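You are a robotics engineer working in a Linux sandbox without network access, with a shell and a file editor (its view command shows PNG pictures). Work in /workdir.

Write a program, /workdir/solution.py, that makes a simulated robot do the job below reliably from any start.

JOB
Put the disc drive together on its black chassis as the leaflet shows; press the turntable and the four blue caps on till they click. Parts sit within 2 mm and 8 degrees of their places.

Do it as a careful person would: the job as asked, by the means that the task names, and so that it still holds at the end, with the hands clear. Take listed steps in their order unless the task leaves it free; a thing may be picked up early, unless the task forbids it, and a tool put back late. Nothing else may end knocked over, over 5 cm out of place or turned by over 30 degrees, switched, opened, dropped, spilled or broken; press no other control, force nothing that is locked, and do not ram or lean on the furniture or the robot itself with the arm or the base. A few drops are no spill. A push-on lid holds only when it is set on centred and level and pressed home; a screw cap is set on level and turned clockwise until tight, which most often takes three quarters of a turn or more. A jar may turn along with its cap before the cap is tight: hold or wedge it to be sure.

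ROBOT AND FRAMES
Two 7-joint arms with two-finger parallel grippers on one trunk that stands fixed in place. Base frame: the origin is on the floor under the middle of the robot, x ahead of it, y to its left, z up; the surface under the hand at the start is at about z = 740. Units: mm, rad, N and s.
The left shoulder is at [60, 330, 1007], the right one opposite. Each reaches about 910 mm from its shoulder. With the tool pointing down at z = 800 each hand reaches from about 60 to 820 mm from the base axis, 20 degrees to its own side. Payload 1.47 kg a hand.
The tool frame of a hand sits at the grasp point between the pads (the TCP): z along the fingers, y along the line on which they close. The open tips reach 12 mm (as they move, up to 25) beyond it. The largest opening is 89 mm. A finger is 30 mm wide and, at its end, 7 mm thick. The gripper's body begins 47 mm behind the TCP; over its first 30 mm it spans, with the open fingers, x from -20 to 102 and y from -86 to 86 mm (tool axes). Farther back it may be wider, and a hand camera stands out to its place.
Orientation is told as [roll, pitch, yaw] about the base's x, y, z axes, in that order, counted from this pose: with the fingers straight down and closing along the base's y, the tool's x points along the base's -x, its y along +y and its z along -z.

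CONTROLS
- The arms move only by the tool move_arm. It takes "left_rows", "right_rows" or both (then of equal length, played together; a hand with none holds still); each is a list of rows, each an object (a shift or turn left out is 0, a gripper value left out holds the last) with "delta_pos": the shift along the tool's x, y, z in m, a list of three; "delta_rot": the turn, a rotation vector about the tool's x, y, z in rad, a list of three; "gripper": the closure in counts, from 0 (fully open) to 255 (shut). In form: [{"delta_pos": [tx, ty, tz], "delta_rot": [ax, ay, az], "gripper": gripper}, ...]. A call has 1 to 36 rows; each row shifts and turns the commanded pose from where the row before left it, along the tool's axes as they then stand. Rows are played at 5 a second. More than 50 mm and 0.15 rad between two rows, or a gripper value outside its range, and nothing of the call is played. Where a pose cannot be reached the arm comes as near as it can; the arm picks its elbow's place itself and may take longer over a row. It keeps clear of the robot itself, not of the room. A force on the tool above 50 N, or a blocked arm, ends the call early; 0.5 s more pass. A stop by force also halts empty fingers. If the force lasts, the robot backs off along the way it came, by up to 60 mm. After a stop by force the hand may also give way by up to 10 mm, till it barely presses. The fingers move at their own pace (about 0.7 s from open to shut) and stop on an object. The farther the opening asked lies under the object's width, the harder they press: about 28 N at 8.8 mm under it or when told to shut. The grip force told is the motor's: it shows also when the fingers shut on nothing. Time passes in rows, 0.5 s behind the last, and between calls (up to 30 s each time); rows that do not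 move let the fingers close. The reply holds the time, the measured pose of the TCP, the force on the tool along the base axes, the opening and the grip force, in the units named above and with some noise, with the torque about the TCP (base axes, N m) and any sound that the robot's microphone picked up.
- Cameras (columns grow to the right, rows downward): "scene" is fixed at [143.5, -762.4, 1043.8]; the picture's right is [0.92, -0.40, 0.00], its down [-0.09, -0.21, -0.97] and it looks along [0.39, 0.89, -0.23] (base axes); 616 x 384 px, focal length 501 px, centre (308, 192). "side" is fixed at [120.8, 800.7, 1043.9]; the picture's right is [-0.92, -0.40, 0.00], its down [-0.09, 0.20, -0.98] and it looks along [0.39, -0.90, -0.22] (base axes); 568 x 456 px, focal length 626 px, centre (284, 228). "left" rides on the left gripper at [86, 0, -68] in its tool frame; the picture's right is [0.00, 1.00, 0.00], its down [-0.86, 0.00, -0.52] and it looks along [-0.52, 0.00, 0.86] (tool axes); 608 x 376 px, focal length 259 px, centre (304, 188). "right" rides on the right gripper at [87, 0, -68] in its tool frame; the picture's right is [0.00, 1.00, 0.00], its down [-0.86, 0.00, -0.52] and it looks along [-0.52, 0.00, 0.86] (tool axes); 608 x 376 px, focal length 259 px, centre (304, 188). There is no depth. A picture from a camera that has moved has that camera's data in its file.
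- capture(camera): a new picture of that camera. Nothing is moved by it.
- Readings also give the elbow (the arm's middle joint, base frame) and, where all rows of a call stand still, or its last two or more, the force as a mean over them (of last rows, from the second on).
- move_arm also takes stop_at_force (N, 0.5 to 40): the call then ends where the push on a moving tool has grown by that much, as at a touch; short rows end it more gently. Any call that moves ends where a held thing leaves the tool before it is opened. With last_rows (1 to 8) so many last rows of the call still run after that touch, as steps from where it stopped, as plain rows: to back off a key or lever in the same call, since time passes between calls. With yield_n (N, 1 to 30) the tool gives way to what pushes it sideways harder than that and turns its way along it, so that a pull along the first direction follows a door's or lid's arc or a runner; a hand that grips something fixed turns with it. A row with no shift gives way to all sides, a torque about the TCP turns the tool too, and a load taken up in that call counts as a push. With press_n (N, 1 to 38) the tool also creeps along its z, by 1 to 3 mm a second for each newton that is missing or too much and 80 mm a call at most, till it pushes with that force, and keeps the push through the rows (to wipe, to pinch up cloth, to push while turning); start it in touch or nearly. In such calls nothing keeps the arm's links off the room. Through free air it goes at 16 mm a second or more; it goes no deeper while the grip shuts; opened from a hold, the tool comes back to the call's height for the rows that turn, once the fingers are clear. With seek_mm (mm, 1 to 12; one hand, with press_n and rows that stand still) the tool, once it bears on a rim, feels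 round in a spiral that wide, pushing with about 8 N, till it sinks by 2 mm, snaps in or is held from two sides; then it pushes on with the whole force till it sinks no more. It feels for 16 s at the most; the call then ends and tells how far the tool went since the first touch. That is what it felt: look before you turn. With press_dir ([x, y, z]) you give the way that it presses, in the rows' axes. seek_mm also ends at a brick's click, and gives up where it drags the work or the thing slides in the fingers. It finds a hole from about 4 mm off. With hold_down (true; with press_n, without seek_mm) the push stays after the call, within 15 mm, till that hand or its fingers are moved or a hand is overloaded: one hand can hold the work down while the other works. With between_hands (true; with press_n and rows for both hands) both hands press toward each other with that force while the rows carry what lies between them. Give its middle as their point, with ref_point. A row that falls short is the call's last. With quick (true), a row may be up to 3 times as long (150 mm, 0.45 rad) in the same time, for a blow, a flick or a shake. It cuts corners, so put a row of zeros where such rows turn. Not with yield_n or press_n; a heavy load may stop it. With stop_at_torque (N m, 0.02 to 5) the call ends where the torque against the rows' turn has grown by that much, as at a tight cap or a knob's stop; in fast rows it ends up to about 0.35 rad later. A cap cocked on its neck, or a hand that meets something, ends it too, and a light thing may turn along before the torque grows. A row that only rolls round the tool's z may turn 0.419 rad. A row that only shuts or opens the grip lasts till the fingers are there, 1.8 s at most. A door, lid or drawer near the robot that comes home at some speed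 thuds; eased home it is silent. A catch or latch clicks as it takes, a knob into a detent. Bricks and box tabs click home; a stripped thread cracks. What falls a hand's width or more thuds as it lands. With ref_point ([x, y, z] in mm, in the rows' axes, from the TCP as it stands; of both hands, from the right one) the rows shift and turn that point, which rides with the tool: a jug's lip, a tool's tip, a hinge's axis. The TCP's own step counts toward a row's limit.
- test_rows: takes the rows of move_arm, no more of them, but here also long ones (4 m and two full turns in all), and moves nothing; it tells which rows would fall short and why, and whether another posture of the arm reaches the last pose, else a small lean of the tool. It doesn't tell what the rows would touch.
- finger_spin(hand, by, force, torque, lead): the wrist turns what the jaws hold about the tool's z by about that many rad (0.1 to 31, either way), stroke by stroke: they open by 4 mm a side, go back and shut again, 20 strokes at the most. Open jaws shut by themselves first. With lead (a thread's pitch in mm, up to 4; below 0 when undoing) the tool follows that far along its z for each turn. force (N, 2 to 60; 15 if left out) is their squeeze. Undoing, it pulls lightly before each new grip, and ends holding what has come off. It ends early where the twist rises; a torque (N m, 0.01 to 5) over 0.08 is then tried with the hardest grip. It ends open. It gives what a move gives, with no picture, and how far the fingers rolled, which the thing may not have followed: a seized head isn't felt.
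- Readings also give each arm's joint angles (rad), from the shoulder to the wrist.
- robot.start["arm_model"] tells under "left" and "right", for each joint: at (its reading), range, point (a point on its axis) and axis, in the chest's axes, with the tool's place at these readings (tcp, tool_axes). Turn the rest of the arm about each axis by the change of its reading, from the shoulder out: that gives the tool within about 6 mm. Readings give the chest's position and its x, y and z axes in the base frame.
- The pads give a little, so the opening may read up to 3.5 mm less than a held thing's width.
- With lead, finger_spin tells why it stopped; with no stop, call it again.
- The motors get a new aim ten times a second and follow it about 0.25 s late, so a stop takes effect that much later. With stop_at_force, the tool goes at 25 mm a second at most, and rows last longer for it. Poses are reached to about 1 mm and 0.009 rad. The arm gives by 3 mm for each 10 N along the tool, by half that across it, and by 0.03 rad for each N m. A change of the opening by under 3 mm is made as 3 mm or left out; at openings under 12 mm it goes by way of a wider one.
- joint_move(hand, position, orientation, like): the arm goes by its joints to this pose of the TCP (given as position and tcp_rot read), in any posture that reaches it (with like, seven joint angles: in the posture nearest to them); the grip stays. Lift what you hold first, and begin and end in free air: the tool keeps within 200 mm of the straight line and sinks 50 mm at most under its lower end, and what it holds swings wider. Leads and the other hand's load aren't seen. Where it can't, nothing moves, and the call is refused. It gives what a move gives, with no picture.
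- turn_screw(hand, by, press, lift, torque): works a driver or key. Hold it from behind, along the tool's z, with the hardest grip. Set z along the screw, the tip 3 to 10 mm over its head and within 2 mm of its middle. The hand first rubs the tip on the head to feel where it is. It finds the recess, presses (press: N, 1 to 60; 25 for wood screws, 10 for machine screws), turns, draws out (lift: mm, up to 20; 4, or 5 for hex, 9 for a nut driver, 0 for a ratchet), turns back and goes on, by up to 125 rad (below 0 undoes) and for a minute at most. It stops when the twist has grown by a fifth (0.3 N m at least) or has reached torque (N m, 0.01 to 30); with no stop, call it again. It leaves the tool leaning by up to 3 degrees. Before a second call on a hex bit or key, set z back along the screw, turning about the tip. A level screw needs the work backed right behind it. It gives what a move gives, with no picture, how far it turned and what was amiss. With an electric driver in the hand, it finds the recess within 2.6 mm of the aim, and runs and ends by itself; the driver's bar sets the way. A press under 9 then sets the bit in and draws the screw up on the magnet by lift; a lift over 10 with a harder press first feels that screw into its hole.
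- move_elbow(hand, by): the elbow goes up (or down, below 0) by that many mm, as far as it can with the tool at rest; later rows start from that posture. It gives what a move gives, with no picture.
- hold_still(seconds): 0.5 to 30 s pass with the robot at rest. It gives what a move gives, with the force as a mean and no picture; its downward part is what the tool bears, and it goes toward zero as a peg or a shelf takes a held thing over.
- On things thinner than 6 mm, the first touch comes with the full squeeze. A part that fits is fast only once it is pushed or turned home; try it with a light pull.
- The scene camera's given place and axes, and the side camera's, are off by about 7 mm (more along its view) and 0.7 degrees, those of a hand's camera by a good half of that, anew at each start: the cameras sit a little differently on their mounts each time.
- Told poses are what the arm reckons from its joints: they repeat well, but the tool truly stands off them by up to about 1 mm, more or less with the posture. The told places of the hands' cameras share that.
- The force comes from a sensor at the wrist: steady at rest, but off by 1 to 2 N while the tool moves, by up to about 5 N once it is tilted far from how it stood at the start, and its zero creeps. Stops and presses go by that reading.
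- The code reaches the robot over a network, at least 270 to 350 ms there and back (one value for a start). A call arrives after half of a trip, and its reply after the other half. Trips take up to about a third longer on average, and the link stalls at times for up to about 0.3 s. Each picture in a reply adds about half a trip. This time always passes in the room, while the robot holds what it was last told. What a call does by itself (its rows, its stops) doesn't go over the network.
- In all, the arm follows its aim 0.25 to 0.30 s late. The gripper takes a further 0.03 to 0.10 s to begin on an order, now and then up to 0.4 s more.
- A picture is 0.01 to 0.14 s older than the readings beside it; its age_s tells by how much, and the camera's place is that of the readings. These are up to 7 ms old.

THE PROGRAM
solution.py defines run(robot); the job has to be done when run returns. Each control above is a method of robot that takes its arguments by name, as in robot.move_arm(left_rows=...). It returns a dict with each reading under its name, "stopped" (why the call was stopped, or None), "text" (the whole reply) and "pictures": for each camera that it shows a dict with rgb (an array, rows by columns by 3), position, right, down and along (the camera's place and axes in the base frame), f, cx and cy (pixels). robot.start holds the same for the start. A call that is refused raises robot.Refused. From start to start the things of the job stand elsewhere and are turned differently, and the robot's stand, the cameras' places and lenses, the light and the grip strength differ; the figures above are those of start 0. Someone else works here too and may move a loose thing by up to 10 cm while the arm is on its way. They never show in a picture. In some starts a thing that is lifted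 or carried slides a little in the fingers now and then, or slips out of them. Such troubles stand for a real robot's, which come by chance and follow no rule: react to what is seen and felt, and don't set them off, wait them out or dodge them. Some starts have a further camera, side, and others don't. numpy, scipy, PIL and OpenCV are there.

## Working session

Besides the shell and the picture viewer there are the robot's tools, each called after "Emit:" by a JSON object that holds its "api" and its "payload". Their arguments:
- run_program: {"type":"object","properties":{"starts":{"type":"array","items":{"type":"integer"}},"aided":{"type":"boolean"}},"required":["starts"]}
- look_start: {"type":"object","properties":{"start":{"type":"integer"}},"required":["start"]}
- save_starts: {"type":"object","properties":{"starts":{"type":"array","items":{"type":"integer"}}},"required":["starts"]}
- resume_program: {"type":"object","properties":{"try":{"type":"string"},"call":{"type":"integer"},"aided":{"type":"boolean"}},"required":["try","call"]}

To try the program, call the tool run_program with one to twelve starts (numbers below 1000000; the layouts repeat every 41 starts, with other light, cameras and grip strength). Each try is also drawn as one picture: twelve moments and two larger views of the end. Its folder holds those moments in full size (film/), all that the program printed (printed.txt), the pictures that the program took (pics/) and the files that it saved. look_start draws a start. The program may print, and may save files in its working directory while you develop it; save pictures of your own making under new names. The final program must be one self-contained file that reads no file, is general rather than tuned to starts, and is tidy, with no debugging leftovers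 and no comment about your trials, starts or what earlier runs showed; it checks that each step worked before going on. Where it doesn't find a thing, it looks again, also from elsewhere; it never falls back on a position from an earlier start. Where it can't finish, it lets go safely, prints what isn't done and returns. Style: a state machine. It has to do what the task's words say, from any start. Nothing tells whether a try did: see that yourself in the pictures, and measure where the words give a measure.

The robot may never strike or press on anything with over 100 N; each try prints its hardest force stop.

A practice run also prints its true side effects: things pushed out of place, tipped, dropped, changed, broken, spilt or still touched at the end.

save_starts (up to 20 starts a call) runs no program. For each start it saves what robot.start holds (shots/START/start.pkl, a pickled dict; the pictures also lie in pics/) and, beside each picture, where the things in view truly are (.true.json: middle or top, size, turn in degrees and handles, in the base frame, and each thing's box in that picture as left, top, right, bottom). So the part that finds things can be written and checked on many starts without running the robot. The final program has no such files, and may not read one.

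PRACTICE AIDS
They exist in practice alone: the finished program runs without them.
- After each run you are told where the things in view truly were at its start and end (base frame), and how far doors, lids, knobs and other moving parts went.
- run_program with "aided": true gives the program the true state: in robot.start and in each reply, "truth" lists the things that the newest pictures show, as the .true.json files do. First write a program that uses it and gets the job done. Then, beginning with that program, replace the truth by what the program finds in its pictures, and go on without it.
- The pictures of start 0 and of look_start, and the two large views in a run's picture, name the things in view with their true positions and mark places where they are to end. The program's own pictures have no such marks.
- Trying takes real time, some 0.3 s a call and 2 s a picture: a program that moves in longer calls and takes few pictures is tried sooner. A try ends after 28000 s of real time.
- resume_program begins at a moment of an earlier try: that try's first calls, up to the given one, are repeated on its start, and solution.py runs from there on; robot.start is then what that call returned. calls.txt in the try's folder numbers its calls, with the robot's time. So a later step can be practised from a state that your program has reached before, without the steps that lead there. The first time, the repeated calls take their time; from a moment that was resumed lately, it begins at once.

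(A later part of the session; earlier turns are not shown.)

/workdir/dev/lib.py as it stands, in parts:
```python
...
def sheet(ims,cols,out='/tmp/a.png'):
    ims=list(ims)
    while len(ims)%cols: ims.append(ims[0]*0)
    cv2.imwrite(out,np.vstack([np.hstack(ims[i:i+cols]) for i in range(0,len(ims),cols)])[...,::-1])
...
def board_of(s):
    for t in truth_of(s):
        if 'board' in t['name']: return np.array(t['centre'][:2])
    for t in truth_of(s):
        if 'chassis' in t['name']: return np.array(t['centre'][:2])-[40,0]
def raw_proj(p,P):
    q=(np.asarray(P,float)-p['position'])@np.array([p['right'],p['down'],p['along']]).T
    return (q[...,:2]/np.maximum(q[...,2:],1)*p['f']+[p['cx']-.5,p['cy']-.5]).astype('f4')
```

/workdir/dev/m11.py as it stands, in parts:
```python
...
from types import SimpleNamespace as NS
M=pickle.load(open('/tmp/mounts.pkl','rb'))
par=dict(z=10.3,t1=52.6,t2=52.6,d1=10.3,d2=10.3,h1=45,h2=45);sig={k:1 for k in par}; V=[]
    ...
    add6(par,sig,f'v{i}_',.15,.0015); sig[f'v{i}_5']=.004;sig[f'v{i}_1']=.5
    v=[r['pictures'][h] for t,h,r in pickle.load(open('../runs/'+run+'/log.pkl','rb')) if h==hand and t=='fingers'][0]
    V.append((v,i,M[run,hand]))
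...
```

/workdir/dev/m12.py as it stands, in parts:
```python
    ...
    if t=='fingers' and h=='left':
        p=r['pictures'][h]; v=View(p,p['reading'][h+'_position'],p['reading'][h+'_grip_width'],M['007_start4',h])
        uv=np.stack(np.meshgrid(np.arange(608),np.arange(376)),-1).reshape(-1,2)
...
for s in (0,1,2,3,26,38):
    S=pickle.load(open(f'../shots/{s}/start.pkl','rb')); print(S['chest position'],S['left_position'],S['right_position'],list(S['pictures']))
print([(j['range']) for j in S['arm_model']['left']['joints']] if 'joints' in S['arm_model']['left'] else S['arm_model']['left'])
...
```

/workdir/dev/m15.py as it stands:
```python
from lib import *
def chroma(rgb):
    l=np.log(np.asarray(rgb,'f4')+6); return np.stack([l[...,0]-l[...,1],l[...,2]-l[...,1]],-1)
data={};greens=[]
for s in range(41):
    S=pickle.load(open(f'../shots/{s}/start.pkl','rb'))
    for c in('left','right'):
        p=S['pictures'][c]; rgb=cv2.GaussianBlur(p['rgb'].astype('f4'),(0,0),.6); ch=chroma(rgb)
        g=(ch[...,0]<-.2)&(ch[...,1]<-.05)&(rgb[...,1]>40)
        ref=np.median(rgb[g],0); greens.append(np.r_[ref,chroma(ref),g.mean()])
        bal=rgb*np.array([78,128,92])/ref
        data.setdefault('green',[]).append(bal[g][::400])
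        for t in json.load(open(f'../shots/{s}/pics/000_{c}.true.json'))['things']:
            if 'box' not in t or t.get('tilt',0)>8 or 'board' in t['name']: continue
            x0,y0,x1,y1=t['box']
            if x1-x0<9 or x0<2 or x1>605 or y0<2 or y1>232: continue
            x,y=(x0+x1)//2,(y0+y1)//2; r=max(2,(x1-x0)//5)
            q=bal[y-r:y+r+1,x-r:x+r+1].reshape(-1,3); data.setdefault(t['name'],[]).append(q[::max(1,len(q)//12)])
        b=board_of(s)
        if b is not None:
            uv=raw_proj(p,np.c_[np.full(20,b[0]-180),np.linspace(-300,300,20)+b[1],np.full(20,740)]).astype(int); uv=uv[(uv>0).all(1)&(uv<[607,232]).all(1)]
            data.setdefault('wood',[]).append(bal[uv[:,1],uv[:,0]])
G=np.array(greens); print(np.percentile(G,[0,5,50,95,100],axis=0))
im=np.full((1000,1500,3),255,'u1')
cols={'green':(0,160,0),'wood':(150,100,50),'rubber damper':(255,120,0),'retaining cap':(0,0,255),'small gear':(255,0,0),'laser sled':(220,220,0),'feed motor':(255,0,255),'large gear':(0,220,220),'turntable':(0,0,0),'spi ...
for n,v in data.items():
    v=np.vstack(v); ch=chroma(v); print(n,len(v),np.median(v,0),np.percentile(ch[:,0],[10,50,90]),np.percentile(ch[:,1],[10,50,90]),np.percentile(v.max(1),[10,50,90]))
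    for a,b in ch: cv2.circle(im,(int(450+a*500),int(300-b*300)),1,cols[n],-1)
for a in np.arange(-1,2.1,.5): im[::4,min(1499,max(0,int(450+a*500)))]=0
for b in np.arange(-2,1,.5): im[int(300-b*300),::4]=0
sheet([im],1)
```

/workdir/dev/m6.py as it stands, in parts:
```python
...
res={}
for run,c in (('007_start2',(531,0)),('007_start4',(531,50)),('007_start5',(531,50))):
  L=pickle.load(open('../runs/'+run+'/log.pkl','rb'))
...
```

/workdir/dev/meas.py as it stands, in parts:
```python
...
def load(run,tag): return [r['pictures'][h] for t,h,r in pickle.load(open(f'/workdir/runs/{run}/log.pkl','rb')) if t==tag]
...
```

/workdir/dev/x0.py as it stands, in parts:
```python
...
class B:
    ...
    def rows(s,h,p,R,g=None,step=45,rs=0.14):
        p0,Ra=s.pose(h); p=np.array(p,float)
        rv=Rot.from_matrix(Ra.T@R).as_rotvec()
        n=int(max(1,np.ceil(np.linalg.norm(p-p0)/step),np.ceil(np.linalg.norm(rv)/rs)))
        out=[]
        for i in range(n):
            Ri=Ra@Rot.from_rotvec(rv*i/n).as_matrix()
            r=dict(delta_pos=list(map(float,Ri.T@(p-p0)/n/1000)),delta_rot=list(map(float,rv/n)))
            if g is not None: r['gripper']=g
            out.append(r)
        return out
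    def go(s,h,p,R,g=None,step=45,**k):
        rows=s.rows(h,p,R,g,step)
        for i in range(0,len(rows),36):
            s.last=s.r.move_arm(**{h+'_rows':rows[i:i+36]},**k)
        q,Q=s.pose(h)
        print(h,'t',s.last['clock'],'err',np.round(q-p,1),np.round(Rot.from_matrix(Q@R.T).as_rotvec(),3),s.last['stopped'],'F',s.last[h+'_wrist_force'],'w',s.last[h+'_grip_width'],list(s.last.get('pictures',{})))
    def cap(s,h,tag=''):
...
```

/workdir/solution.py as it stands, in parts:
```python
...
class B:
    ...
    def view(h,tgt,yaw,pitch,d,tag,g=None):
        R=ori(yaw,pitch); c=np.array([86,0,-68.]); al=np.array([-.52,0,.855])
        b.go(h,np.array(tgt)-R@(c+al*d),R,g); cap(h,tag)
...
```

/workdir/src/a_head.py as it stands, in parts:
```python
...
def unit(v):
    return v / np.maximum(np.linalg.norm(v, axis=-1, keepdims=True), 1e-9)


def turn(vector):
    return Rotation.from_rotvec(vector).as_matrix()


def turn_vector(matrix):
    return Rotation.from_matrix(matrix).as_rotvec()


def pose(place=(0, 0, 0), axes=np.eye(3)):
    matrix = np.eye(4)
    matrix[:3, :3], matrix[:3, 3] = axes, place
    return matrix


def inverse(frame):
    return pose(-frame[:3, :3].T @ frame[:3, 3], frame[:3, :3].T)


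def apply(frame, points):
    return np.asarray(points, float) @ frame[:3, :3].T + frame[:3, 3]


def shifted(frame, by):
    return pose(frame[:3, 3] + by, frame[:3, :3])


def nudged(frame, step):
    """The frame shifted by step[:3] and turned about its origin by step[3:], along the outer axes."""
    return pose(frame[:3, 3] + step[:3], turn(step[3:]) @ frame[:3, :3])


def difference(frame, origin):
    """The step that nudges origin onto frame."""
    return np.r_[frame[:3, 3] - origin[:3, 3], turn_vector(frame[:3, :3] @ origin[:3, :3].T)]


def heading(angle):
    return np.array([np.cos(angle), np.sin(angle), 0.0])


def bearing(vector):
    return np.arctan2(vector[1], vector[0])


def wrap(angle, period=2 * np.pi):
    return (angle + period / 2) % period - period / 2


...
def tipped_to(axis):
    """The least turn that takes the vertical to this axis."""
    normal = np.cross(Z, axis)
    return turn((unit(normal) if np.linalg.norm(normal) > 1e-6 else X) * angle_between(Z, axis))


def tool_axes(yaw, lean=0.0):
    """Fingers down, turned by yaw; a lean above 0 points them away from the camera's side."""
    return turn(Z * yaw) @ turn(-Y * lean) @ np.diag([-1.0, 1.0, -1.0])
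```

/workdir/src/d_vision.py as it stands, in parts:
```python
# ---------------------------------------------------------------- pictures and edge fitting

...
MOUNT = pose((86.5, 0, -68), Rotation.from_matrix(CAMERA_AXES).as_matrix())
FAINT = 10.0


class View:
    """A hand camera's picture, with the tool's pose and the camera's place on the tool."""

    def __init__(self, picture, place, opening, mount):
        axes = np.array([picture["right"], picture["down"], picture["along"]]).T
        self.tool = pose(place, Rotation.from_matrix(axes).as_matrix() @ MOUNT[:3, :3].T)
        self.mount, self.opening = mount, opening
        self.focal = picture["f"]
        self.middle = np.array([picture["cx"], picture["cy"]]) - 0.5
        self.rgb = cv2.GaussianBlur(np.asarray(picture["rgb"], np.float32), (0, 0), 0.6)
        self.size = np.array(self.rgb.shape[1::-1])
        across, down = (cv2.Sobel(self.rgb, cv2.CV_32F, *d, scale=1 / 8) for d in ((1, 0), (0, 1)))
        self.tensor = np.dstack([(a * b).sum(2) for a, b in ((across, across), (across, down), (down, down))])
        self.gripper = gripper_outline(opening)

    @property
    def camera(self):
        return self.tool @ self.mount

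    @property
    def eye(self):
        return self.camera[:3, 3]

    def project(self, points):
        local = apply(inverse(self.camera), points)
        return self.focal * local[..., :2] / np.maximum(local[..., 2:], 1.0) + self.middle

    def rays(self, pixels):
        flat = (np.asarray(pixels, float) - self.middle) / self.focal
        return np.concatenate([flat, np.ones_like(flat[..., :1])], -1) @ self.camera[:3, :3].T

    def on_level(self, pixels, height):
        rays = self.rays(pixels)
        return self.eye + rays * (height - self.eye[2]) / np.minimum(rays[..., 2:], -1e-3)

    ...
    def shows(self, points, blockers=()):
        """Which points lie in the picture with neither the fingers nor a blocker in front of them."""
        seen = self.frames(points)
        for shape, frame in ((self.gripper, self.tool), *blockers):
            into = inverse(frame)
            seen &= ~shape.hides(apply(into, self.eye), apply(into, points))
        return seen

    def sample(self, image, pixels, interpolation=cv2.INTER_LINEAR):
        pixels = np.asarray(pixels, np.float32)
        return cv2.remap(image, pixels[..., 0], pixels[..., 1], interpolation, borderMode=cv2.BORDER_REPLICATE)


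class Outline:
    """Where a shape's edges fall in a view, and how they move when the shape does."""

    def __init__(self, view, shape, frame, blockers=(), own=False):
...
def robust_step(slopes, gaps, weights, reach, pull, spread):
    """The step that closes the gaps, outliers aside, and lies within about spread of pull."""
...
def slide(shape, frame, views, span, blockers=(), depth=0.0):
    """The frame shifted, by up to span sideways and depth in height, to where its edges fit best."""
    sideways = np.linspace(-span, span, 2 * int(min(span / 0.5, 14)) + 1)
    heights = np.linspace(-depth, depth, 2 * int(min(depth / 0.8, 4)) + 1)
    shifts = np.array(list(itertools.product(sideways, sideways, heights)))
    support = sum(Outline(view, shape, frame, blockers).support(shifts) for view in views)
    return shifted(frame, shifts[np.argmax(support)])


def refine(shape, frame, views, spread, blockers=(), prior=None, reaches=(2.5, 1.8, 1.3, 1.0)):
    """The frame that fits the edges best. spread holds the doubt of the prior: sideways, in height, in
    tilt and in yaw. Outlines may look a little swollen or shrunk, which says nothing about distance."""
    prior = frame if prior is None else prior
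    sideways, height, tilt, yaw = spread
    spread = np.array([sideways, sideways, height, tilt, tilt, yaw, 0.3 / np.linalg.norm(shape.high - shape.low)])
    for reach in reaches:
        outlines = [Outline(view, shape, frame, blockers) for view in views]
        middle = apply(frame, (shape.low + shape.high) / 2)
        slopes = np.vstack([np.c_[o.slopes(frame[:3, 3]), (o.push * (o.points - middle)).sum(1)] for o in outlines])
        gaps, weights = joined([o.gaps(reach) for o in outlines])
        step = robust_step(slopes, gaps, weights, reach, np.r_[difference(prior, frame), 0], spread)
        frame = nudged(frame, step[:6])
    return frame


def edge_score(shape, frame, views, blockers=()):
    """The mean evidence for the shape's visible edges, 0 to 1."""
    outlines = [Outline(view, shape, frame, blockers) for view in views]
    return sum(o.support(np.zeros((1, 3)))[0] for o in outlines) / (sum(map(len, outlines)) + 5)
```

```bash
cd /workdir
cat > src/b_shapes.py <<'E'
# ---------------------------------------------------------------- shapes

SPACING = 1.6
SKIN = 0.12


def along_line(start, end):
    """Evenly spread points on a line, and its direction at each."""
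    start, end = np.array(start, float), np.array(end, float)
    count = int(np.clip(np.linalg.norm(end - start) / SPACING, 1, 40))
    share = (np.arange(count)[:, None] + 0.5) / count
    return start + share * (end - start), np.tile(unit(end - start), (count, 1))


def joined(pieces):
    return tuple(np.concatenate(column) for column in zip(*pieces))


def lattice(*values):
    return np.array(list(itertools.product(*values)), float)


def slab(start, ray, low, high):
    """Where rays enter and leave the space between two bounds, as shares of their length."""
    ray = np.where(np.abs(ray) < 1e-9, 1e-9, ray)
    a, b = (low - start) / ray, (high - start) / ray
    return np.minimum(a, b), np.maximum(a, b)


class Marks:
    """Edges without a solid behind them: holes, grooves and printed lines."""

    def __init__(self, *curves):
        self.lines = joined(curves)
        self.low, self.high = self.lines[0].min(0), self.lines[0].max(0)

    def edges(self, eye):
        return self.lines


def circle(radius, height, at=(0, 0)):
    angles = np.linspace(0, 2 * np.pi, int(np.clip(radius * 6, 12, 48)), endpoint=False)
    outward = np.stack([np.cos(angles), np.sin(angles), 0 * angles], 1)
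    return (*at, height) + radius * outward, np.cross(Z, outward)


class Cylinder:
    def __init__(self, radius, bottom, top, paint=(), at=(0, 0)):
        self.radius, self.paint, self.at = radius, paint, np.array([*at, 0.0])
        self.low, self.high = self.at + (-radius, -radius, bottom), self.at + (radius, radius, top)
        self.rims = [circle(radius, bottom, at), circle(radius, top, at)]

    def edges(self, eye):
        offset = (eye - self.at)[:2]
        if np.linalg.norm(offset) < 1.3 * self.radius:
            return joined(self.rims)
        spread = np.arccos(self.radius / np.linalg.norm(offset))
        feet = [self.at + self.radius * heading(bearing(offset) + side * spread) for side in (-1, 1)]
        return joined(self.rims + [along_line(foot + Z * self.low[2], foot + Z * self.high[2]) for foot in feet])

    def entry(self, eye, points):
        """The share of the way from the eye to each point at which the solid begins (inf: missed)."""
        start, ray = eye - self.at, points - eye
        first, last = slab(start[2], ray[:, 2], self.low[2] + SKIN, self.high[2] - SKIN)
        a = np.maximum((ray[:, :2] ** 2).sum(1), 1e-9)
        b = ray[:, :2] @ start[:2]
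        square = b * b - a * (start[:2] @ start[:2] - (self.radius - SKIN) ** 2)
        root = np.sqrt(np.maximum(square, 0))
        first, last = np.maximum(first, (-b - root) / a), np.minimum(last, (-b + root) / a)
        return np.where((square > 0) & (first < last) & (last > 0), first, np.inf)


class Box:
    def __init__(self, length, width, bottom, top, paint=(), at=(0, 0)):
        self.low = np.array([at[0] - length / 2, at[1] - width / 2, bottom], float)
        self.high = np.array([at[0] + length / 2, at[1] + width / 2, top], float)
        self.paint = paint
        corners = lattice(*zip(self.low, self.high))
        self.lines = joined([along_line(corners[i], corners[i | bit])
                             for bit in (1, 2, 4) for i in range(8) if not i & bit])

    def edges(self, eye):
        return self.lines

    def entry(self, eye, points):
        first, last = slab(eye, points - eye, self.low + SKIN, self.high - SKIN)
        first, last = first.max(1), last.min(1)
        return np.where((first < last) & (last > 0), first, np.inf)


class Shape:
    """A thing built of upright cylinders, boxes and marks, in its own frame."""

    def __init__(self, *pieces):
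        self.pieces = pieces
        self.solids = [piece for piece in pieces if not isinstance(piece, Marks)]
        self.low = np.min([piece.low for piece in pieces], 0)
        self.high = np.max([piece.high for piece in pieces], 0)
        self.middle = (self.low + self.high) / 2
        self.hull = joined([piece.edges(Z * 1e3) for piece in pieces])[0]

    def entries(self, eye, points):
        return np.array([solid.entry(eye, points) for solid in self.solids]).reshape(len(self.solids), len(points))

    def hides(self, eye, points):
        return (self.entries(eye, points) < 1).any(0)

    def edges(self, eye):
        """The points of the edges and outlines that the eye sees, and their directions."""
        points, directions = joined([piece.edges(eye) for piece in self.pieces])
        seen = ~self.hides(eye, points)
        return points[seen], directions[seen]

E
cat > src/c_models.py <<'E'
# ---------------------------------------------------------------- the gripper and the kit

GREEN, WOOD, ORANGE, GOLD, BLUE, RED, LIGHT, DARK = range(8)
GREY = (LIGHT, DARK)
TABLE = 740.0


def tip_reach(opening):
    """How far the fingertips stand beyond the TCP."""
    return np.sqrt(55 ** 2 - (opening / 2 - 9.4) ** 2) - 30


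def gripper_outline(opening):
    """Boxes that cover the fingers and their links in the hand camera's picture."""
    tip, half = tip_reach(opening), opening / 2
    boxes = ((31, -0.1, 8.3, 0.7, 60), (26, 3, 10, 15, 60), (38, 3, 24, 38, 80))
    return Shape(*[Box(length, thickness, tip - far, tip - near, at=(0, side * (half + inner + thickness / 2)))
                   for side in (-1, 1) for length, inner, thickness, near, far in boxes])


OPEN_FINGERS = Shape(Marks(*[along_line(np.multiply(start, (1, side, 1)), np.multiply(end, (1, side, 1)))
                             for side in (-1, 1)
                             for start, end in (((15, 47.5, 9.35), (15, 51.3, 9.35)), ((15, 52.2, 9), (15, 52.2, -3)),
                                                ((12, 45, 10), (-12, 45, 10)), ((-15, 44.8, 5), (-15, 44.8, -24)))]))

POSTS = [(55, 41), (-55, 41), (-55, -41), (55, -41)]
BIG_RING, SMALL_RING, SLED_BED = (-33, 4), (-27.5, -30.8), (22, 4)
SMALL_PIN, LARGE_PIN = (-10.45, -33.15), (12.05, -29.15)

BOARD = Shape(Box(700, 310, -8, 0, (GREEN,)))
CHASSIS = Shape(Box(156, 126, 0, 4, GREY),
                *[Box(156, 3, 0, 11, GREY, (0, y)) for y in (-61.5, 61.5)],
                *[Box(3, 126, 0, 11, GREY, (x, 0)) for x in (-76.5, 76.5)],
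                *[Cylinder(2, 3, 26, at=at) for at in POSTS])
DECK = Shape(Box(128, 98, 1.2, 1.5, GREY), Box(40, 4, 1, 17, at=(0, 45)),
             Cylinder(14.1, 1, 7.5, at=BIG_RING), Cylinder(9.9, 1, 7.4, at=SMALL_RING),
             *[Cylinder(radius, 1, top, at=at) for at in (SMALL_PIN, LARGE_PIN) for radius, top in ((4, 9), (1.4, 19))],
             *[Box(4, 7, 1, 11, (DARK,), (x, y)) for x in (-5, 49) for y in (-8, 16)],
             *[Box(52, 2.4, 7.8, 9.6, at=(22, y)) for y in (-8, 16)],
             Marks(circle(12.7, 7.5, BIG_RING), circle(8.7, 7.4, SMALL_RING), *[circle(2.5, 1.5, at) for at in POSTS]))
DAMPER = Shape(Cylinder(7.5, 0, 12, (ORANGE,)), Marks(circle(2.4, 0), circle(2.4, 12)))
SPINDLE_MOTOR = Shape(Cylinder(12, 0, 14.3), Cylinder(4, 13, 16, (GOLD,)), Cylinder(1.4, 14, 24.5))
FEED_MOTOR = Shape(Cylinder(8, 0, 8.5, (GOLD,)), Cylinder(7.6, 8, 19, (GOLD,)))
SLED = Shape(Box(26, 36, 0, 16, (GOLD,)), Cylinder(4.6, 15, 17, (BLUE, DARK, LIGHT)))
SMALL_GEAR = Shape(Cylinder(8.7, 0, 5, (RED,)), Cylinder(5.5, 4, 13, (RED,)), Marks(circle(1.6, 0), circle(1.6, 13)))
LARGE_GEAR = Shape(Cylinder(12.2, 0, 5, (LIGHT,)), Cylinder(6, 4, 13, (LIGHT,)), Marks(circle(1.6, 0), circle(1.6, 13)))
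TURNTABLE = Shape(Cylinder(15, 0, 5.8, GREY), Cylinder(7.5, 5, 11.7, (DARK,)), Marks(circle(10.5, 5.8), circle(1.6, 0)))
CAP = Shape(Cylinder(7, 0, 13, (BLUE,)), Marks(circle(2.3, 0), circle(7, 10.5)))

E
python - <<'E'
import re
s=open('/workdir/src/d_vision.py').read()
a=s.index('class View:'); b=s.index('    @property\n    def camera')
s=s[:a]+'''def chroma(rgb):
    logs = np.log(np.asarray(rgb, np.float32) + 6)
    return logs[..., 0] - logs[..., 1], logs[..., 2] - logs[..., 1]


def board_colour(picture):
    """How the green board looks to this camera."""
    rgb = np.asarray(picture["rgb"], np.float32)
    red, blue = chroma(rgb)
    green = (red < -0.2) & (blue < -0.05) & (rgb[..., 1] > 35)
    return np.median(rgb[green], 0) if green.mean() > 0.01 else BOARD_COLOUR


def tints_of(rgb):
    """The colour class of each pixel of a picture that is balanced on the board."""
    red, blue = chroma(rgb)
    return np.select([(blue > 0.2) & (red < -0.05), (red > 0.4) & (red + blue > 0.15), (blue < -0.55) & (red > 0.33),
                      blue < -0.55, (red < -0.17) & (blue < -0.1), (red > 0.04) & (blue < -0.17), rgb[..., 1] > 88],
                     [BLUE, RED, ORANGE, GOLD, GREEN, WOOD, LIGHT], DARK).astype(np.uint8)


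def camera_axes(picture):
    return Rotation.from_matrix(np.array([picture["right"], picture["down"], picture["along"]]).T).as_matrix()


class View:
    """A picture with the pose of its camera: a mount on the tool, or without an opening, in the room."""

    def __init__(self, picture, balance, tool, mount=np.eye(4), opening=None):
        self.tool, self.mount = tool, mount
        self.fingers = [] if opening is None else [(gripper_outline(opening), tool)]
        self.focal = picture["f"]
        self.middle = np.array([picture["cx"], picture["cy"]]) - 0.5
        self.rgb = cv2.GaussianBlur(np.asarray(picture["rgb"], np.float32), (0, 0), 0.6)
        self.rgb *= np.float32(BOARD_COLOUR / balance)
        self.size = np.array(self.rgb.shape[1::-1])
        self.tints = tints_of(self.rgb)
        across, down = (cv2.Sobel(self.rgb, cv2.CV_32F, *d, scale=1 / 8) for d in ((1, 0), (0, 1)))
        self.tensor = np.dstack([(a * b).sum(2) for a, b in ((across, across), (across, down), (down, down))])

'''+s[b:]
s=s.replace("FAINT = 10.0\n","BOARD_COLOUR = np.array([89.0, 128.0, 96.0])\nFAINT = 10.0\n")
s=s.replace("((self.gripper, self.tool), *blockers)","(*self.fingers, *blockers)")
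s=s.replace("np.array(list(itertools.product(sideways, sideways, heights)))","lattice(sideways, sideways, heights)")
s=s.replace("apply(frame, (shape.low + shape.high) / 2)","apply(frame, shape.middle)")
s=s.replace('''borderMode=cv2.BORDER_REPLICATE)
''','''borderMode=cv2.BORDER_REPLICATE)

    def tints_at(self, points):
        columns, rows = np.clip(np.rint(self.project(points)), 0, self.size - 1).astype(int).T
        return self.tints[rows, columns]
''')
open('/workdir/src/d_vision.py','w').write(s)
E
cat > src/e_find.py <<'E'
# ---------------------------------------------------------------- finding things

def best_rectangle(worth, size, cell, origin, yaws):
    """The frame of the rectangle that covers most worth on a map, and the mean worth in it."""
    found = []
    for yaw in yaws:
        outline = cv2.boxPoints(((0, 0), tuple(np.divide(size, cell)), np.degrees(yaw)))
        half = int(np.abs(outline).max()) + 1
        patch = cv2.fillConvexPoly(np.zeros((2 * half + 1,) * 2, np.float32), np.int32(np.rint(outline + half)), 1)
        means = cv2.filter2D(np.float32(worth), -1, patch.T / patch.sum(), borderType=cv2.BORDER_CONSTANT)
        place = np.unravel_index(means.argmax(), means.shape)
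        found.append((means[place], pose(origin + np.r_[place, 0] * cell, turn(Z * yaw))))
    return max(found, key=lambda item: item[0])


def find_bench(views):
    """Rough frames of the board and of the chassis on it, or None. Their y axes point away from the robot."""
    cell, origin, cells = 4, np.array([150, -750, TABLE + 8]), (250, 375)
    points = origin + lattice(*map(range, cells), [0]) * cell
    tints = np.array([np.where(view.shows(points), view.tints_at(points), -1).reshape(cells) for view in views])
    green, wood, dark = ((tints == tint).sum(0) for tint in (GREEN, WOOD, DARK))
    seen = np.maximum((tints >= 0).sum(0), 1)
    cover, board = best_rectangle((green - wood) / seen, BOARD.high[:2] * 2, cell, origin,
                                  np.radians(np.arange(-150, -29, 3)))
    on_board = (np.abs(apply(inverse(board), points)[:, :2]) < BOARD.high[:2] - 10).all(1).reshape(cells)
    darkness, chassis = best_rectangle(np.where(on_board, (dark - green) / seen, -1), CHASSIS.high[:2] * 2, cell,
                                       origin, bearing(board[:3, 0]) + np.radians([0, -6, 6]))
    return (board, chassis) if cover > 0.3 and darkness > 0.2 else None

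E
cat > dev/m16.py <<'E'
from lib import *
import time
B={};ims=[]
for s in range(41):
    S=pickle.load(open(f'../shots/{s}/start.pkl','rb')); t=time.time()
    V=[]
    for c,p in S['pictures'].items():
        if c in('left','right'): V.append(View(p,board_colour(p),pose(S[c+'_position'],camera_axes(p)@MOUNT[:3,:3].T),MOUNT,88.8))
        elif c=='scene': V.append(View(p,board_colour(p),pose(p['position'],camera_axes(p))))
    b,c=find_bench(V); tb=board_of(s)
    if tb is None: tb=np.round((b[:2,3]-[41,0])/50)*50+[41,0]
    B[s]=tb; print(s,tb,b[:2,3]-tb,c[:2,3]-tb-[40,0],np.degrees([bearing(b[:,0]),bearing(c[:,0])]),end=' | ' if s%2==0 else '\n')
    p=S['pictures']['scene']; b=tb
    xs,ys=np.meshgrid(np.arange(290,140,-2.)+b[0],np.arange(300,-300,-2.)+b[1],indexing='ij')
    uv=raw_proj(p,np.dstack([xs,ys,0*xs+740])); im=cv2.remap(p['rgb'],uv[...,0],uv[...,1],1)
    for x in(175,200,225): im[(290-x)//2,::3]=(255,0,0)
    for y in(-200,0,200): im[::3,(300-y)//2]=(255,0,0)
    cv2.putText(im,f'{s} {b}',(2,10),0,.4,(0,0,255)); ims.append(im)
sheet(ims,5); pickle.dump(B,open('boards.pkl','wb')); print(time.time()-t)
E
cd dev; rm -f /tmp/a.png; python m16.py
```

```text
0 [541.   0.] [ -3. -10.] [ 5. -2.] [-90. -90.] | 1 [641.   0.] [-3. -6.] [5. 2.] [-90. -96.]
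2 [491.   0.] [ 3. -2.] [11. -2.] [-90. -90.] | 3 [541. -50.] [-3.  4.] [13.  8.] [-90. -90.]
4 [491.  50.] [3. 0.] [7. 8.] [-90. -90.] | 5 [491.  50.] [-9.  8.] [3. 8.] [-90. -90.]
6 [ 591. -100.] [-1.  6.] [11. 10.] [-90. -90.] | 7 [ 541. -100.] [ 1. -2.] [ 5. -6.] [-90. -90.]
8 [591.   0.] [-5. -2.] [7. 2.] [-90. -90.] | 9 [591.  50.] [-1. -8.] [ 3. -4.] [-90. -84.]
10 [641. -50.] [5. 4.] [13.  0.] [-90. -90.] | 11 [491. -50.] [3. 0.] [11.  8.] [-90. -90.]
12 [491. 100.] [-1.  2.] [3. 2.] [-90. -90.] | 13 [541. 100.] [ 5. -2.] [ 13. -10.] [-90. -90.]
14 [591.   0.] [-5.  2.] [ 3. 10.] [-90. -90.] | 15 [641.  50.] [-7.  0.] [ 1. -4.] [-90. -90.]
16 [641. -50.] [ 5. -4.] [ 13. -12.] [-90. -90.] | 17 [541.   0.] [ 1. -2.] [ 1. -6.] [-90. -96.]
18 [541.   0.] [1. 2.] [9. 6.] [-90. -90.] | 19 [ 541. -100.] [5. 6.] [5. 2.] [-90. -84.]
20 [641.   0.] [ 5. -2.] [13.  6.] [-90. -96.] | 21 [541.   0.] [1. 2.] [5. 2.] [-90. -90.]
22 [541.   0.] [-7.  2.] [1. 2.] [-87. -87.] | 23 [491.  50.] [-5. -8.] [ 3. -4.] [-90. -90.]
24 [ 591. -100.] [-5. 10.] [3. 6.] [-90. -90.] | 25 [491. -50.] [-1.  4.] [-1.  0.] [-90. -90.]
26 [ 691. -100.] [-1. -6.] [ 3. -6.] [-90. -90.] | 27 [541.   0.] [-3.  2.] [9. 6.] [-90. -90.]
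28 [591.  50.] [-9. -4.] [-1.  0.] [-87. -93.] | 29 [591. 100.] [-5. -6.] [ 3. -2.] [-90. -90.]
30 [541.  50.] [-3.  4.] [5. 0.] [-90. -90.] | 31 [541. -50.] [9. 4.] [9. 0.] [-87. -93.]
32 [541.  50.] [1. 4.] [9. 4.] [-90. -90.] | 33 [541. 100.] [-7.  6.] [5. 6.] [-90. -90.]
34 [541.  50.] [-3.  4.] [1. 4.] [-90. -90.] | 35 [591.   0.] [-1.  6.] [3. 2.] [-87. -93.]
36 [641. -50.] [1. 4.] [9. 4.] [-90. -84.] | 37 [641.   0.] [-3.  2.] [ 9. -2.] [-90. -90.]
38 [ 691. -100.] [-1.  6.] [7. 2.] [-90. -96.] | 39 [541.   0.] [-7.  2.] [ 1. -2.] [-90. -90.]
40 [ 491. -100.] [-1. -2.] [3. 2.] [-90. -90.] | 0.5289633274078369
```

View /tmp/a.png

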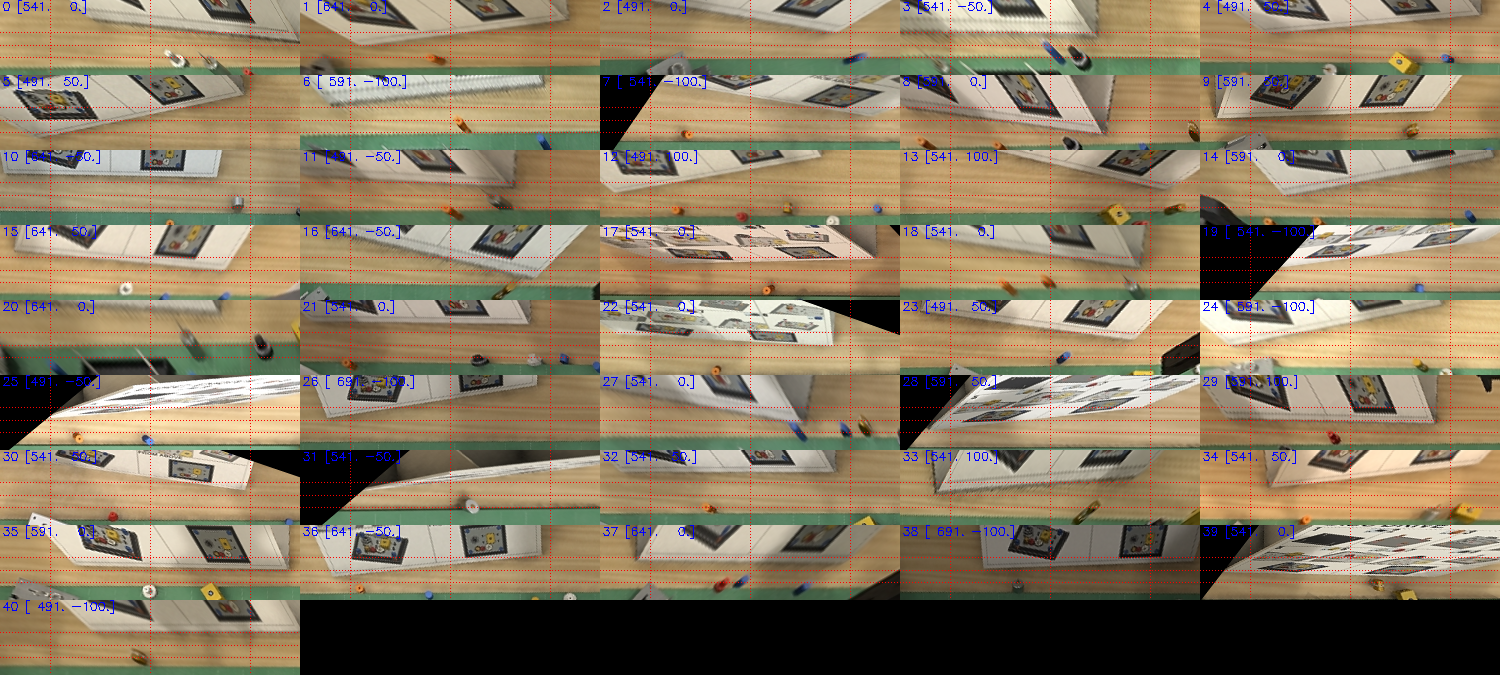

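```bash
cd /workdir/dev && cat > m17.py <<'E'
from lib import *
for s,(bl,br,tl,tr) in {27:((269,193),(380,243),(319,89),(467,103)),3:((313,197),(449,231),(358,85),(504,91)),21:((342,129),(445,226),(401,14),(540,95))}.items():
    p=pickle.load(open(f'../shots/{s}/start.pkl','rb'))['pictures']['scene']; v=View(p,BOARD_COLOUR,pose(p['position'],camera_axes(p)))
    a,b=v.on_level(np.array([bl,br]),742); u=unit(b-a); out=[]
    for px,f in((tl,a),(tr,b)):
        r=v.rays(px); t=v.eye+r*((f-v.eye)@u)/(r@u); d=t-f; out.append((np.linalg.norm(d),np.degrees(np.arcsin(unit(d)[2])),d[2]))
    print(s,a,b,np.linalg.norm(b-a),np.array(out))
S=pickle.load(open('../shots/21/start.pkl','rb'))['pictures']['scene']['rgb']
import os
f=sorted(glob.glob('../runs/007_start4/film/*')); print(f[:3],len(f))
ims=[cv2.resize(S[0:230,140:370],(600,600),interpolation=cv2.INTER_CUBIC)]
for s in(0,27): ims.append(cv2.resize(pickle.load(open(f'../shots/{s}/start.pkl','rb'))['pictures']['side']['rgb'][:300,150:450],(600,600),interpolation=cv2.INTER_CUBIC))
sheet(ims,3)
E
rm /tmp/a.png; python m17.py
```

```text
27 [806.08 313.77 742.  ] [ 738.79 -108.6   742.  ] 427.7006688081604 [[303.28  58.57 258.77]
 [342.63  48.78 257.71]]
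3 [746.01 251.49 742.  ] [ 796.45 -125.36  742.  ] 380.2181505097929 [[309.32  59.29 265.94]
 [316.62  55.94 262.3 ]]
21 [778.78 252.24 742.  ] [ 789.2  -158.27  742.  ] 410.64198922435355 [[313.75  61.98 276.98]
 [304.57  58.72 260.29]]
['../runs/007_start4/film/00_0s.png', '../runs/007_start4/film/01_13s.png', '../runs/007_start4/film/02_23s.png'] 12
```

View /tmp/a.png

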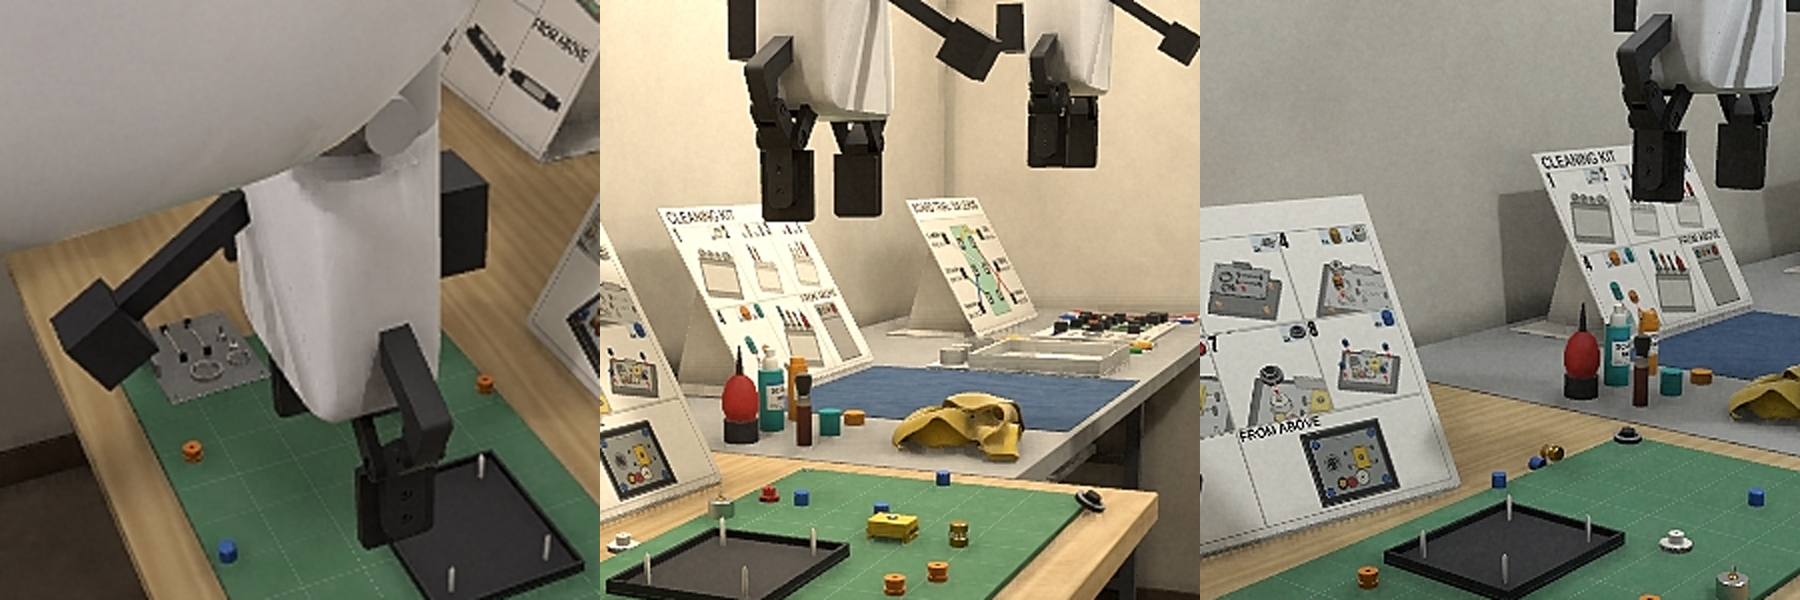

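```bash
cd /workdir
cat > src/f_arm.py <<'E'
# ---------------------------------------------------------------- the arms

WIDEST = 88.8
WRIST_BACK, ARM_LENGTH = 247, 706
ROW_SHIFT, ROW_TURN, CALL_ROWS = 45, 0.14, 36


def swing_and_yaw(frame):
    swing = tipped_to(-frame[:3, 2])
    return turn_vector(swing), bearing(-swing.T @ frame[:3, 0])


class Arm:
    """One arm and its camera. It keeps track of the commanded pose, from which the rows are counted."""

    def __init__(self, robot, name):
        self.robot, self.name, self.side = robot, name, 1 if name == "left" else -1
        self.shoulder = np.add(robot.start["chest position"], (60, 330 * self.side, 0))
        self.balance = board_colour(robot.start["pictures"][name])
        self.mount = MOUNT
        self.note(robot.start)
        self.aim = self.tool

    def note(self, reply):
        def reading(key):
            return np.array(reply[f"{self.name}_{key}"], float)
        self.tool = pose(reading("position"), Rotation.from_euler("xyz", reading("tcp_rot")).as_matrix() @ tool_axes(0))
        self.opening, self.force = float(reading("grip_width")), reading("wrist_force")
        self.joints, self.reply = reading("joint angles"), reply

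    def view_of(self, picture):
        tool = pose(self.tool[:3, 3], camera_axes(picture) @ MOUNT[:3, :3].T)
        return View(picture, self.balance, tool, self.mount, self.opening)

    def look(self):
        view = self.view_of(self.robot.capture(camera=self.name)["pictures"][self.name])
        self.tool = view.tool
        return view

    def roll_at(self, frames):
        """About where the last joint stands at these poses: 0 with the camera turned away from the shoulder."""
        outward = frames[..., :3, 3] - WRIST_BACK * frames[..., :3, 2] - self.shoulder
        down, camera = frames[..., :3, 2], frames[..., :3, 0]
        level = camera - (down - Z) * camera[..., 2:] / np.minimum(down[..., 2:] - 1, -0.1)
        return self.side * wrap(np.arctan2(level[..., 1], level[..., 0]) - np.arctan2(outward[..., 1], outward[..., 0]))

    def reaches(self, frames, spare=0.0):
        outward = frames[..., :3, 3] - WRIST_BACK * frames[..., :3, 2] - self.shoulder
        span = np.linalg.norm(outward, axis=-1)
        backward = -(unit(outward) * frames[..., :3, 2]).sum(-1)
        return (span < ARM_LENGTH - spare) & (span > 200) & (backward < 0.35) & (np.abs(self.roll_at(frames)) < 2.65)

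    def way(self, goals, row_shift=ROW_SHIFT):
        """Poses a row apart, from the commanded one through the goals; the wrist turns within its range."""
        frames, last, roll = [], self.aim, self.joints[6]
        for goal in goals:
            (swing, yaw), (new_swing, new_yaw) = swing_and_yaw(last), swing_and_yaw(goal)
            spin = wrap(new_yaw - yaw)
            roll += wrap(self.roll_at(goal) - self.roll_at(last) - self.side * spin) + self.side * spin
            if abs(roll) > 3.1 and abs(spin) > 0.2:
                spin, roll = spin - self.side * np.sign(roll) * 2 * np.pi, roll - np.sign(roll) * 2 * np.pi
            shift = goal[:3, 3] - last[:3, 3]
            count = int(max(np.linalg.norm(shift) / row_shift,
                            (np.linalg.norm(new_swing - swing) + abs(spin)) / ROW_TURN)) + 1
            frames += [pose(last[:3, 3] + share * shift,
                            turn(swing + share * (new_swing - swing)) @ tool_axes(yaw + share * spin))
                       for share in np.arange(1, count + 1) / count]
            last = goal
        return frames

    def rows(self, frames, opening=None):
        grip = {} if opening is None else {"gripper": int(np.clip(round((WIDEST - opening) / 0.349), 0, 255))}
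        steps = [inverse(before) @ after for before, after in zip([self.aim, *frames], frames)]
        return [{"delta_pos": (step[:3, 3] / 1000).tolist(), "delta_rot": turn_vector(step[:3, :3]).tolist(), **grip}
                for step in steps]

    def can_follow(self, goals):
        frames = self.way(goals)
        reply = self.robot.test_rows(**{f"{self.name}_rows": self.rows(frames[::-(len(frames) // CALL_ROWS + 1)][::-1])})
        return "every row is in reach" in reply

    def move(self, *goals, opening=None, rest=2, row_shift=ROW_SHIFT, **options):
        """Goes through the goals and rests for some rows. False if the move was stopped or fell short."""
        frames = self.way(goals, row_shift)
        frames += [(frames or [self.aim])[-1]] * rest
        for first in range(0, len(frames), CALL_ROWS):
            batch = frames[first:first + CALL_ROWS]
            self.note(self.robot.move_arm(**{f"{self.name}_rows": self.rows(batch, opening)}, **options))
            miss = difference(self.tool, batch[-1])
            if self.reply["stopped"] or np.linalg.norm(miss[:3]) > 6 or np.linalg.norm(miss[3:]) > 0.05:
                self.aim = self.tool
                return False
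            self.aim = batch[-1]
        return True

    def grip(self, opening):
        return self.move(opening=opening, rest=4)

    def rise(self, height, **options):
        return self.move(shifted(self.aim, Z * height), **options)

    def calibrate(self, views, chassis):
        """Finds the camera's place on the tool from the open fingers and the chassis, and returns the chassis."""
        guess, finger_views = chassis, [view for view in views if view.opening > WIDEST - 1]
        shifts = lattice(*[np.arange(-12, 12.1, 1.0)] * 3)
        support = sum(Outline(view, OPEN_FINGERS, view.tool, own=True).support(-shifts @ view.tool[:3, :3].T)
                      for view in finger_views[:3])
        self.mount = shifted(self.mount, shifts[support.argmax()])
        for view in views:
            view.mount = self.mount
        chassis = max((slide(CHASSIS, nudged(guess, np.r_[0, 0, 0, 0, 0, yaw]), views, 21)
                       for yaw in np.radians(np.arange(-8, 9, 2))), key=lambda frame: edge_score(CHASSIS, frame, views))
        level = pose((*chassis[:2, 3], TABLE + 8), chassis[:3, :3])
        spread = np.array([5, 5, 4, 0.003, 0.003, 0.05, 5, 5, 6, 0.012, 0.012, 0.012])
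        for reach in (6, 4, 3, 2, 1.5, 1.2, 1, 1):
            outlines = [(Outline(view, CHASSIS, chassis), 1) for view in views]
            outlines += [(Outline(view, OPEN_FINGERS, view.tool, own=True), 0) for view in finger_views]
            slopes = np.vstack([np.c_[outline.slopes(chassis[:3, 3]) * in_room,
                                      -outline.slopes(outline.view.eye) @ np.kron(np.eye(2), outline.view.tool[:3, :3])]
                                for outline, in_room in outlines])
            gaps, weights = joined([outline.gaps(reach) for outline, _ in outlines])
            step = robust_step(slopes, gaps, weights, reach,
                               np.r_[difference(level, chassis), difference(MOUNT, self.mount)], spread)
            chassis, self.mount = nudged(chassis, step[:6]), nudged(self.mount, step[6:])
            for view in views:
                view.mount = self.mount
        return chassis

E
sed -i 's/        self.tool, self.mount = tool, mount$/        self.tool, self.mount, self.opening = tool, mount, opening/' src/d_vision.py
cat > dev/m18.py <<'E'
from lib import *
import time
from types import SimpleNamespace as NS
M=pickle.load(open('/tmp/mounts.pkl','rb'))
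for run,c in (('007_start2',(531,0)),('007_start4',(531,50)),('007_start5',(531,50))):
  L=pickle.load(open('../runs/'+run+'/log.pkl','rb')); S=pickle.load(open(f'../shots/{run[9:]}/start.pkl','rb'))
  for hand in('left','right'):
   for sel in ((0,1,2,3,4,5,6),(0,3,4),(0,1,2)):
    a=Arm(NS(start=S),hand); V=[]; rolls=[]
    for t,h,r in L:
        if h==hand and t=='chassis': p=r['pictures'][h]; a.note(p['reading']); V.append(a.view_of(p)); rolls.append(a.joints[6]-a.roll_at(a.tool))
    t=time.time(); F0=pose((*c,748),turn(-Z*np.pi/2)); V=[V[i] for i in sel]
    F=a.calibrate(V,nudged(F0,np.r_[12,-9,0,0,0,.1])); k=np.array([1,1,1,1e3,1e3,1e3])
    d=inverse(M[run,hand])@[0,0,20,1]
    print(run,hand,len(sel),difference(F,F0)*k,difference(a.mount,M[run,hand])*k,'tip err',(a.mount@d)[:3]-[0,0,20],round(edge_score(CHASSIS,F,V),2),round(time.time()-t,1))
   print(np.array(rolls))
E
cd dev; python m18.py
```

```text
007_start2 left 7 [-0.25  0.24  0.72  0.99  0.71 -0.12] [-0.02 -0.25  0.41 -0.89 -0.18 -0.69] tip err [-0.04 -0.1   0.4 ] 0.59 3.2
007_start2 left 3 [-0.28  0.4   0.62 -0.17  0.95  0.02] [-0.11 -0.37  0.39 -1.75  0.6  -1.16] tip err [-0.05 -0.1   0.44] 0.58 1.6
007_start2 left 3 [-0.14  0.14  0.64  1.53  0.37 -0.79] [-0.05 -0.06  0.43  0.27 -0.17  0.21] tip err [-0.07 -0.1   0.41] 0.61 1.6
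[-0.09  0.18 -0.2  -0.09 -0.26 -0.22 -0.35]
007_start2 right 7 [ 0.05  0.41  0.57  1.42 -3.24  2.31] [ 0.14 -0.11  0.   -0.15 -0.68 -0.61] tip err [ 0.07 -0.04 -0.06] 0.57 3.1
007_start2 right 3 [0.05 0.4  0.76 2.02 0.26 1.67] [ 0.17 -0.07  0.02 -0.29 -1.16 -0.19] tip err [ 0.06 -0.02 -0.08] 0.57 1.5
007_start2 right 3 [-0.01  0.28  0.4  -0.01 -0.57  1.01] [ 0.09  0.16  0.02  1.37 -0.63  0.8 ] tip err [ 0.04 -0.03 -0.05] 0.59 1.6
[0.39 0.66 0.42 0.58 0.77 0.5  0.77]
007_start4 left 7 [ 0.04  0.13  0.68  0.13  0.54 -0.22] [-0.13  0.05  0.99 -2.72 -0.16  5.46] tip err [-0.14 -0.19  0.98] 0.55 3.1
007_start4 left 3 [ 0.03  0.28  0.71 -3.16  1.09 -0.68] [-0.22 -0.    0.93 -3.75  0.32  5.75] tip err [-0.18 -0.17  0.96] 0.54 1.5
007_start4 left 3 [ 0.1  -0.03  0.66  0.95  1.51 -1.2 ] [-0.19  0.3   0.94 -1.28  0.34  6.71] tip err [-0.15 -0.18  0.97] 0.57 1.5
[-0.11  0.19 -0.2  -0.08 -0.23 -0.23 -0.36]
007_start4 right 7 [-0.7   0.58  1.2  -0.46  1.29 -0.31] [ 0.42 -0.42 -0.83 -0.27 -2.48 -2.99] tip err [ 0.2  -0.15 -1.04] 0.61 3.0
007_start4 right 3 [-0.8   0.65  1.12  1.25 -0.51 -0.7 ] [ 0.35 -0.31 -0.92  0.42 -1.44 -2.41] tip err [ 0.23 -0.14 -1.04] 0.61 1.5
007_start4 right 3 [-0.7   0.64  1.4  -1.14  1.66 -0.34] [ 0.41 -0.56 -0.85 -0.92 -2.72 -3.76] tip err [ 0.18 -0.17 -1.08] 0.61 1.5
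[0.52 0.77 0.6  0.59 0.72 0.54 0.73]
007_start5 left 7 [-0.18  0.14  0.77  0.55  2.4  -2.1 ] [-0.22 -0.44  0.21 -0.45  1.16 -3.18] tip err [-0.12 -0.11  0.32] 0.58 2.9
007_start5 left 3 [-0.22  0.24  0.77  0.11  1.31 -1.34] [-0.29 -0.57  0.25 -0.99  0.9  -3.91] tip err [-0.21 -0.12  0.33] 0.58 1.5
007_start5 left 3 [-0.15  0.09  0.9   1.63  3.07 -1.49] [-0.17 -0.48  0.2  -0.41  0.49 -3.56] tip err [-0.13 -0.12  0.25] 0.6 1.5
[-0.12  0.19 -0.21 -0.09 -0.25 -0.25 -0.37]
007_start5 right 7 [ 0.04  0.05  1.03 -0.21  1.06 -0.29] [-0.09 -0.27 -0.33 -2.4   0.79  1.89] tip err [-0.03 -0.22 -0.27] 0.58 3.4
007_start5 right 3 [0.05 0.04 1.02 0.24 1.22 0.11] [-0.08 -0.33 -0.27 -2.9   0.34  1.55] tip err [-0.05 -0.21 -0.24] 0.57 1.6
007_start5 right 3 [ 0.17  0.28  1.15 -0.2   0.08  1.29] [-0.1  -0.65 -0.29 -4.36  0.1  -0.35] tip err [-0.09 -0.23 -0.29] 0.56 1.8
[0.53 0.77 0.61 0.57 0.69 0.54 0.73]
```

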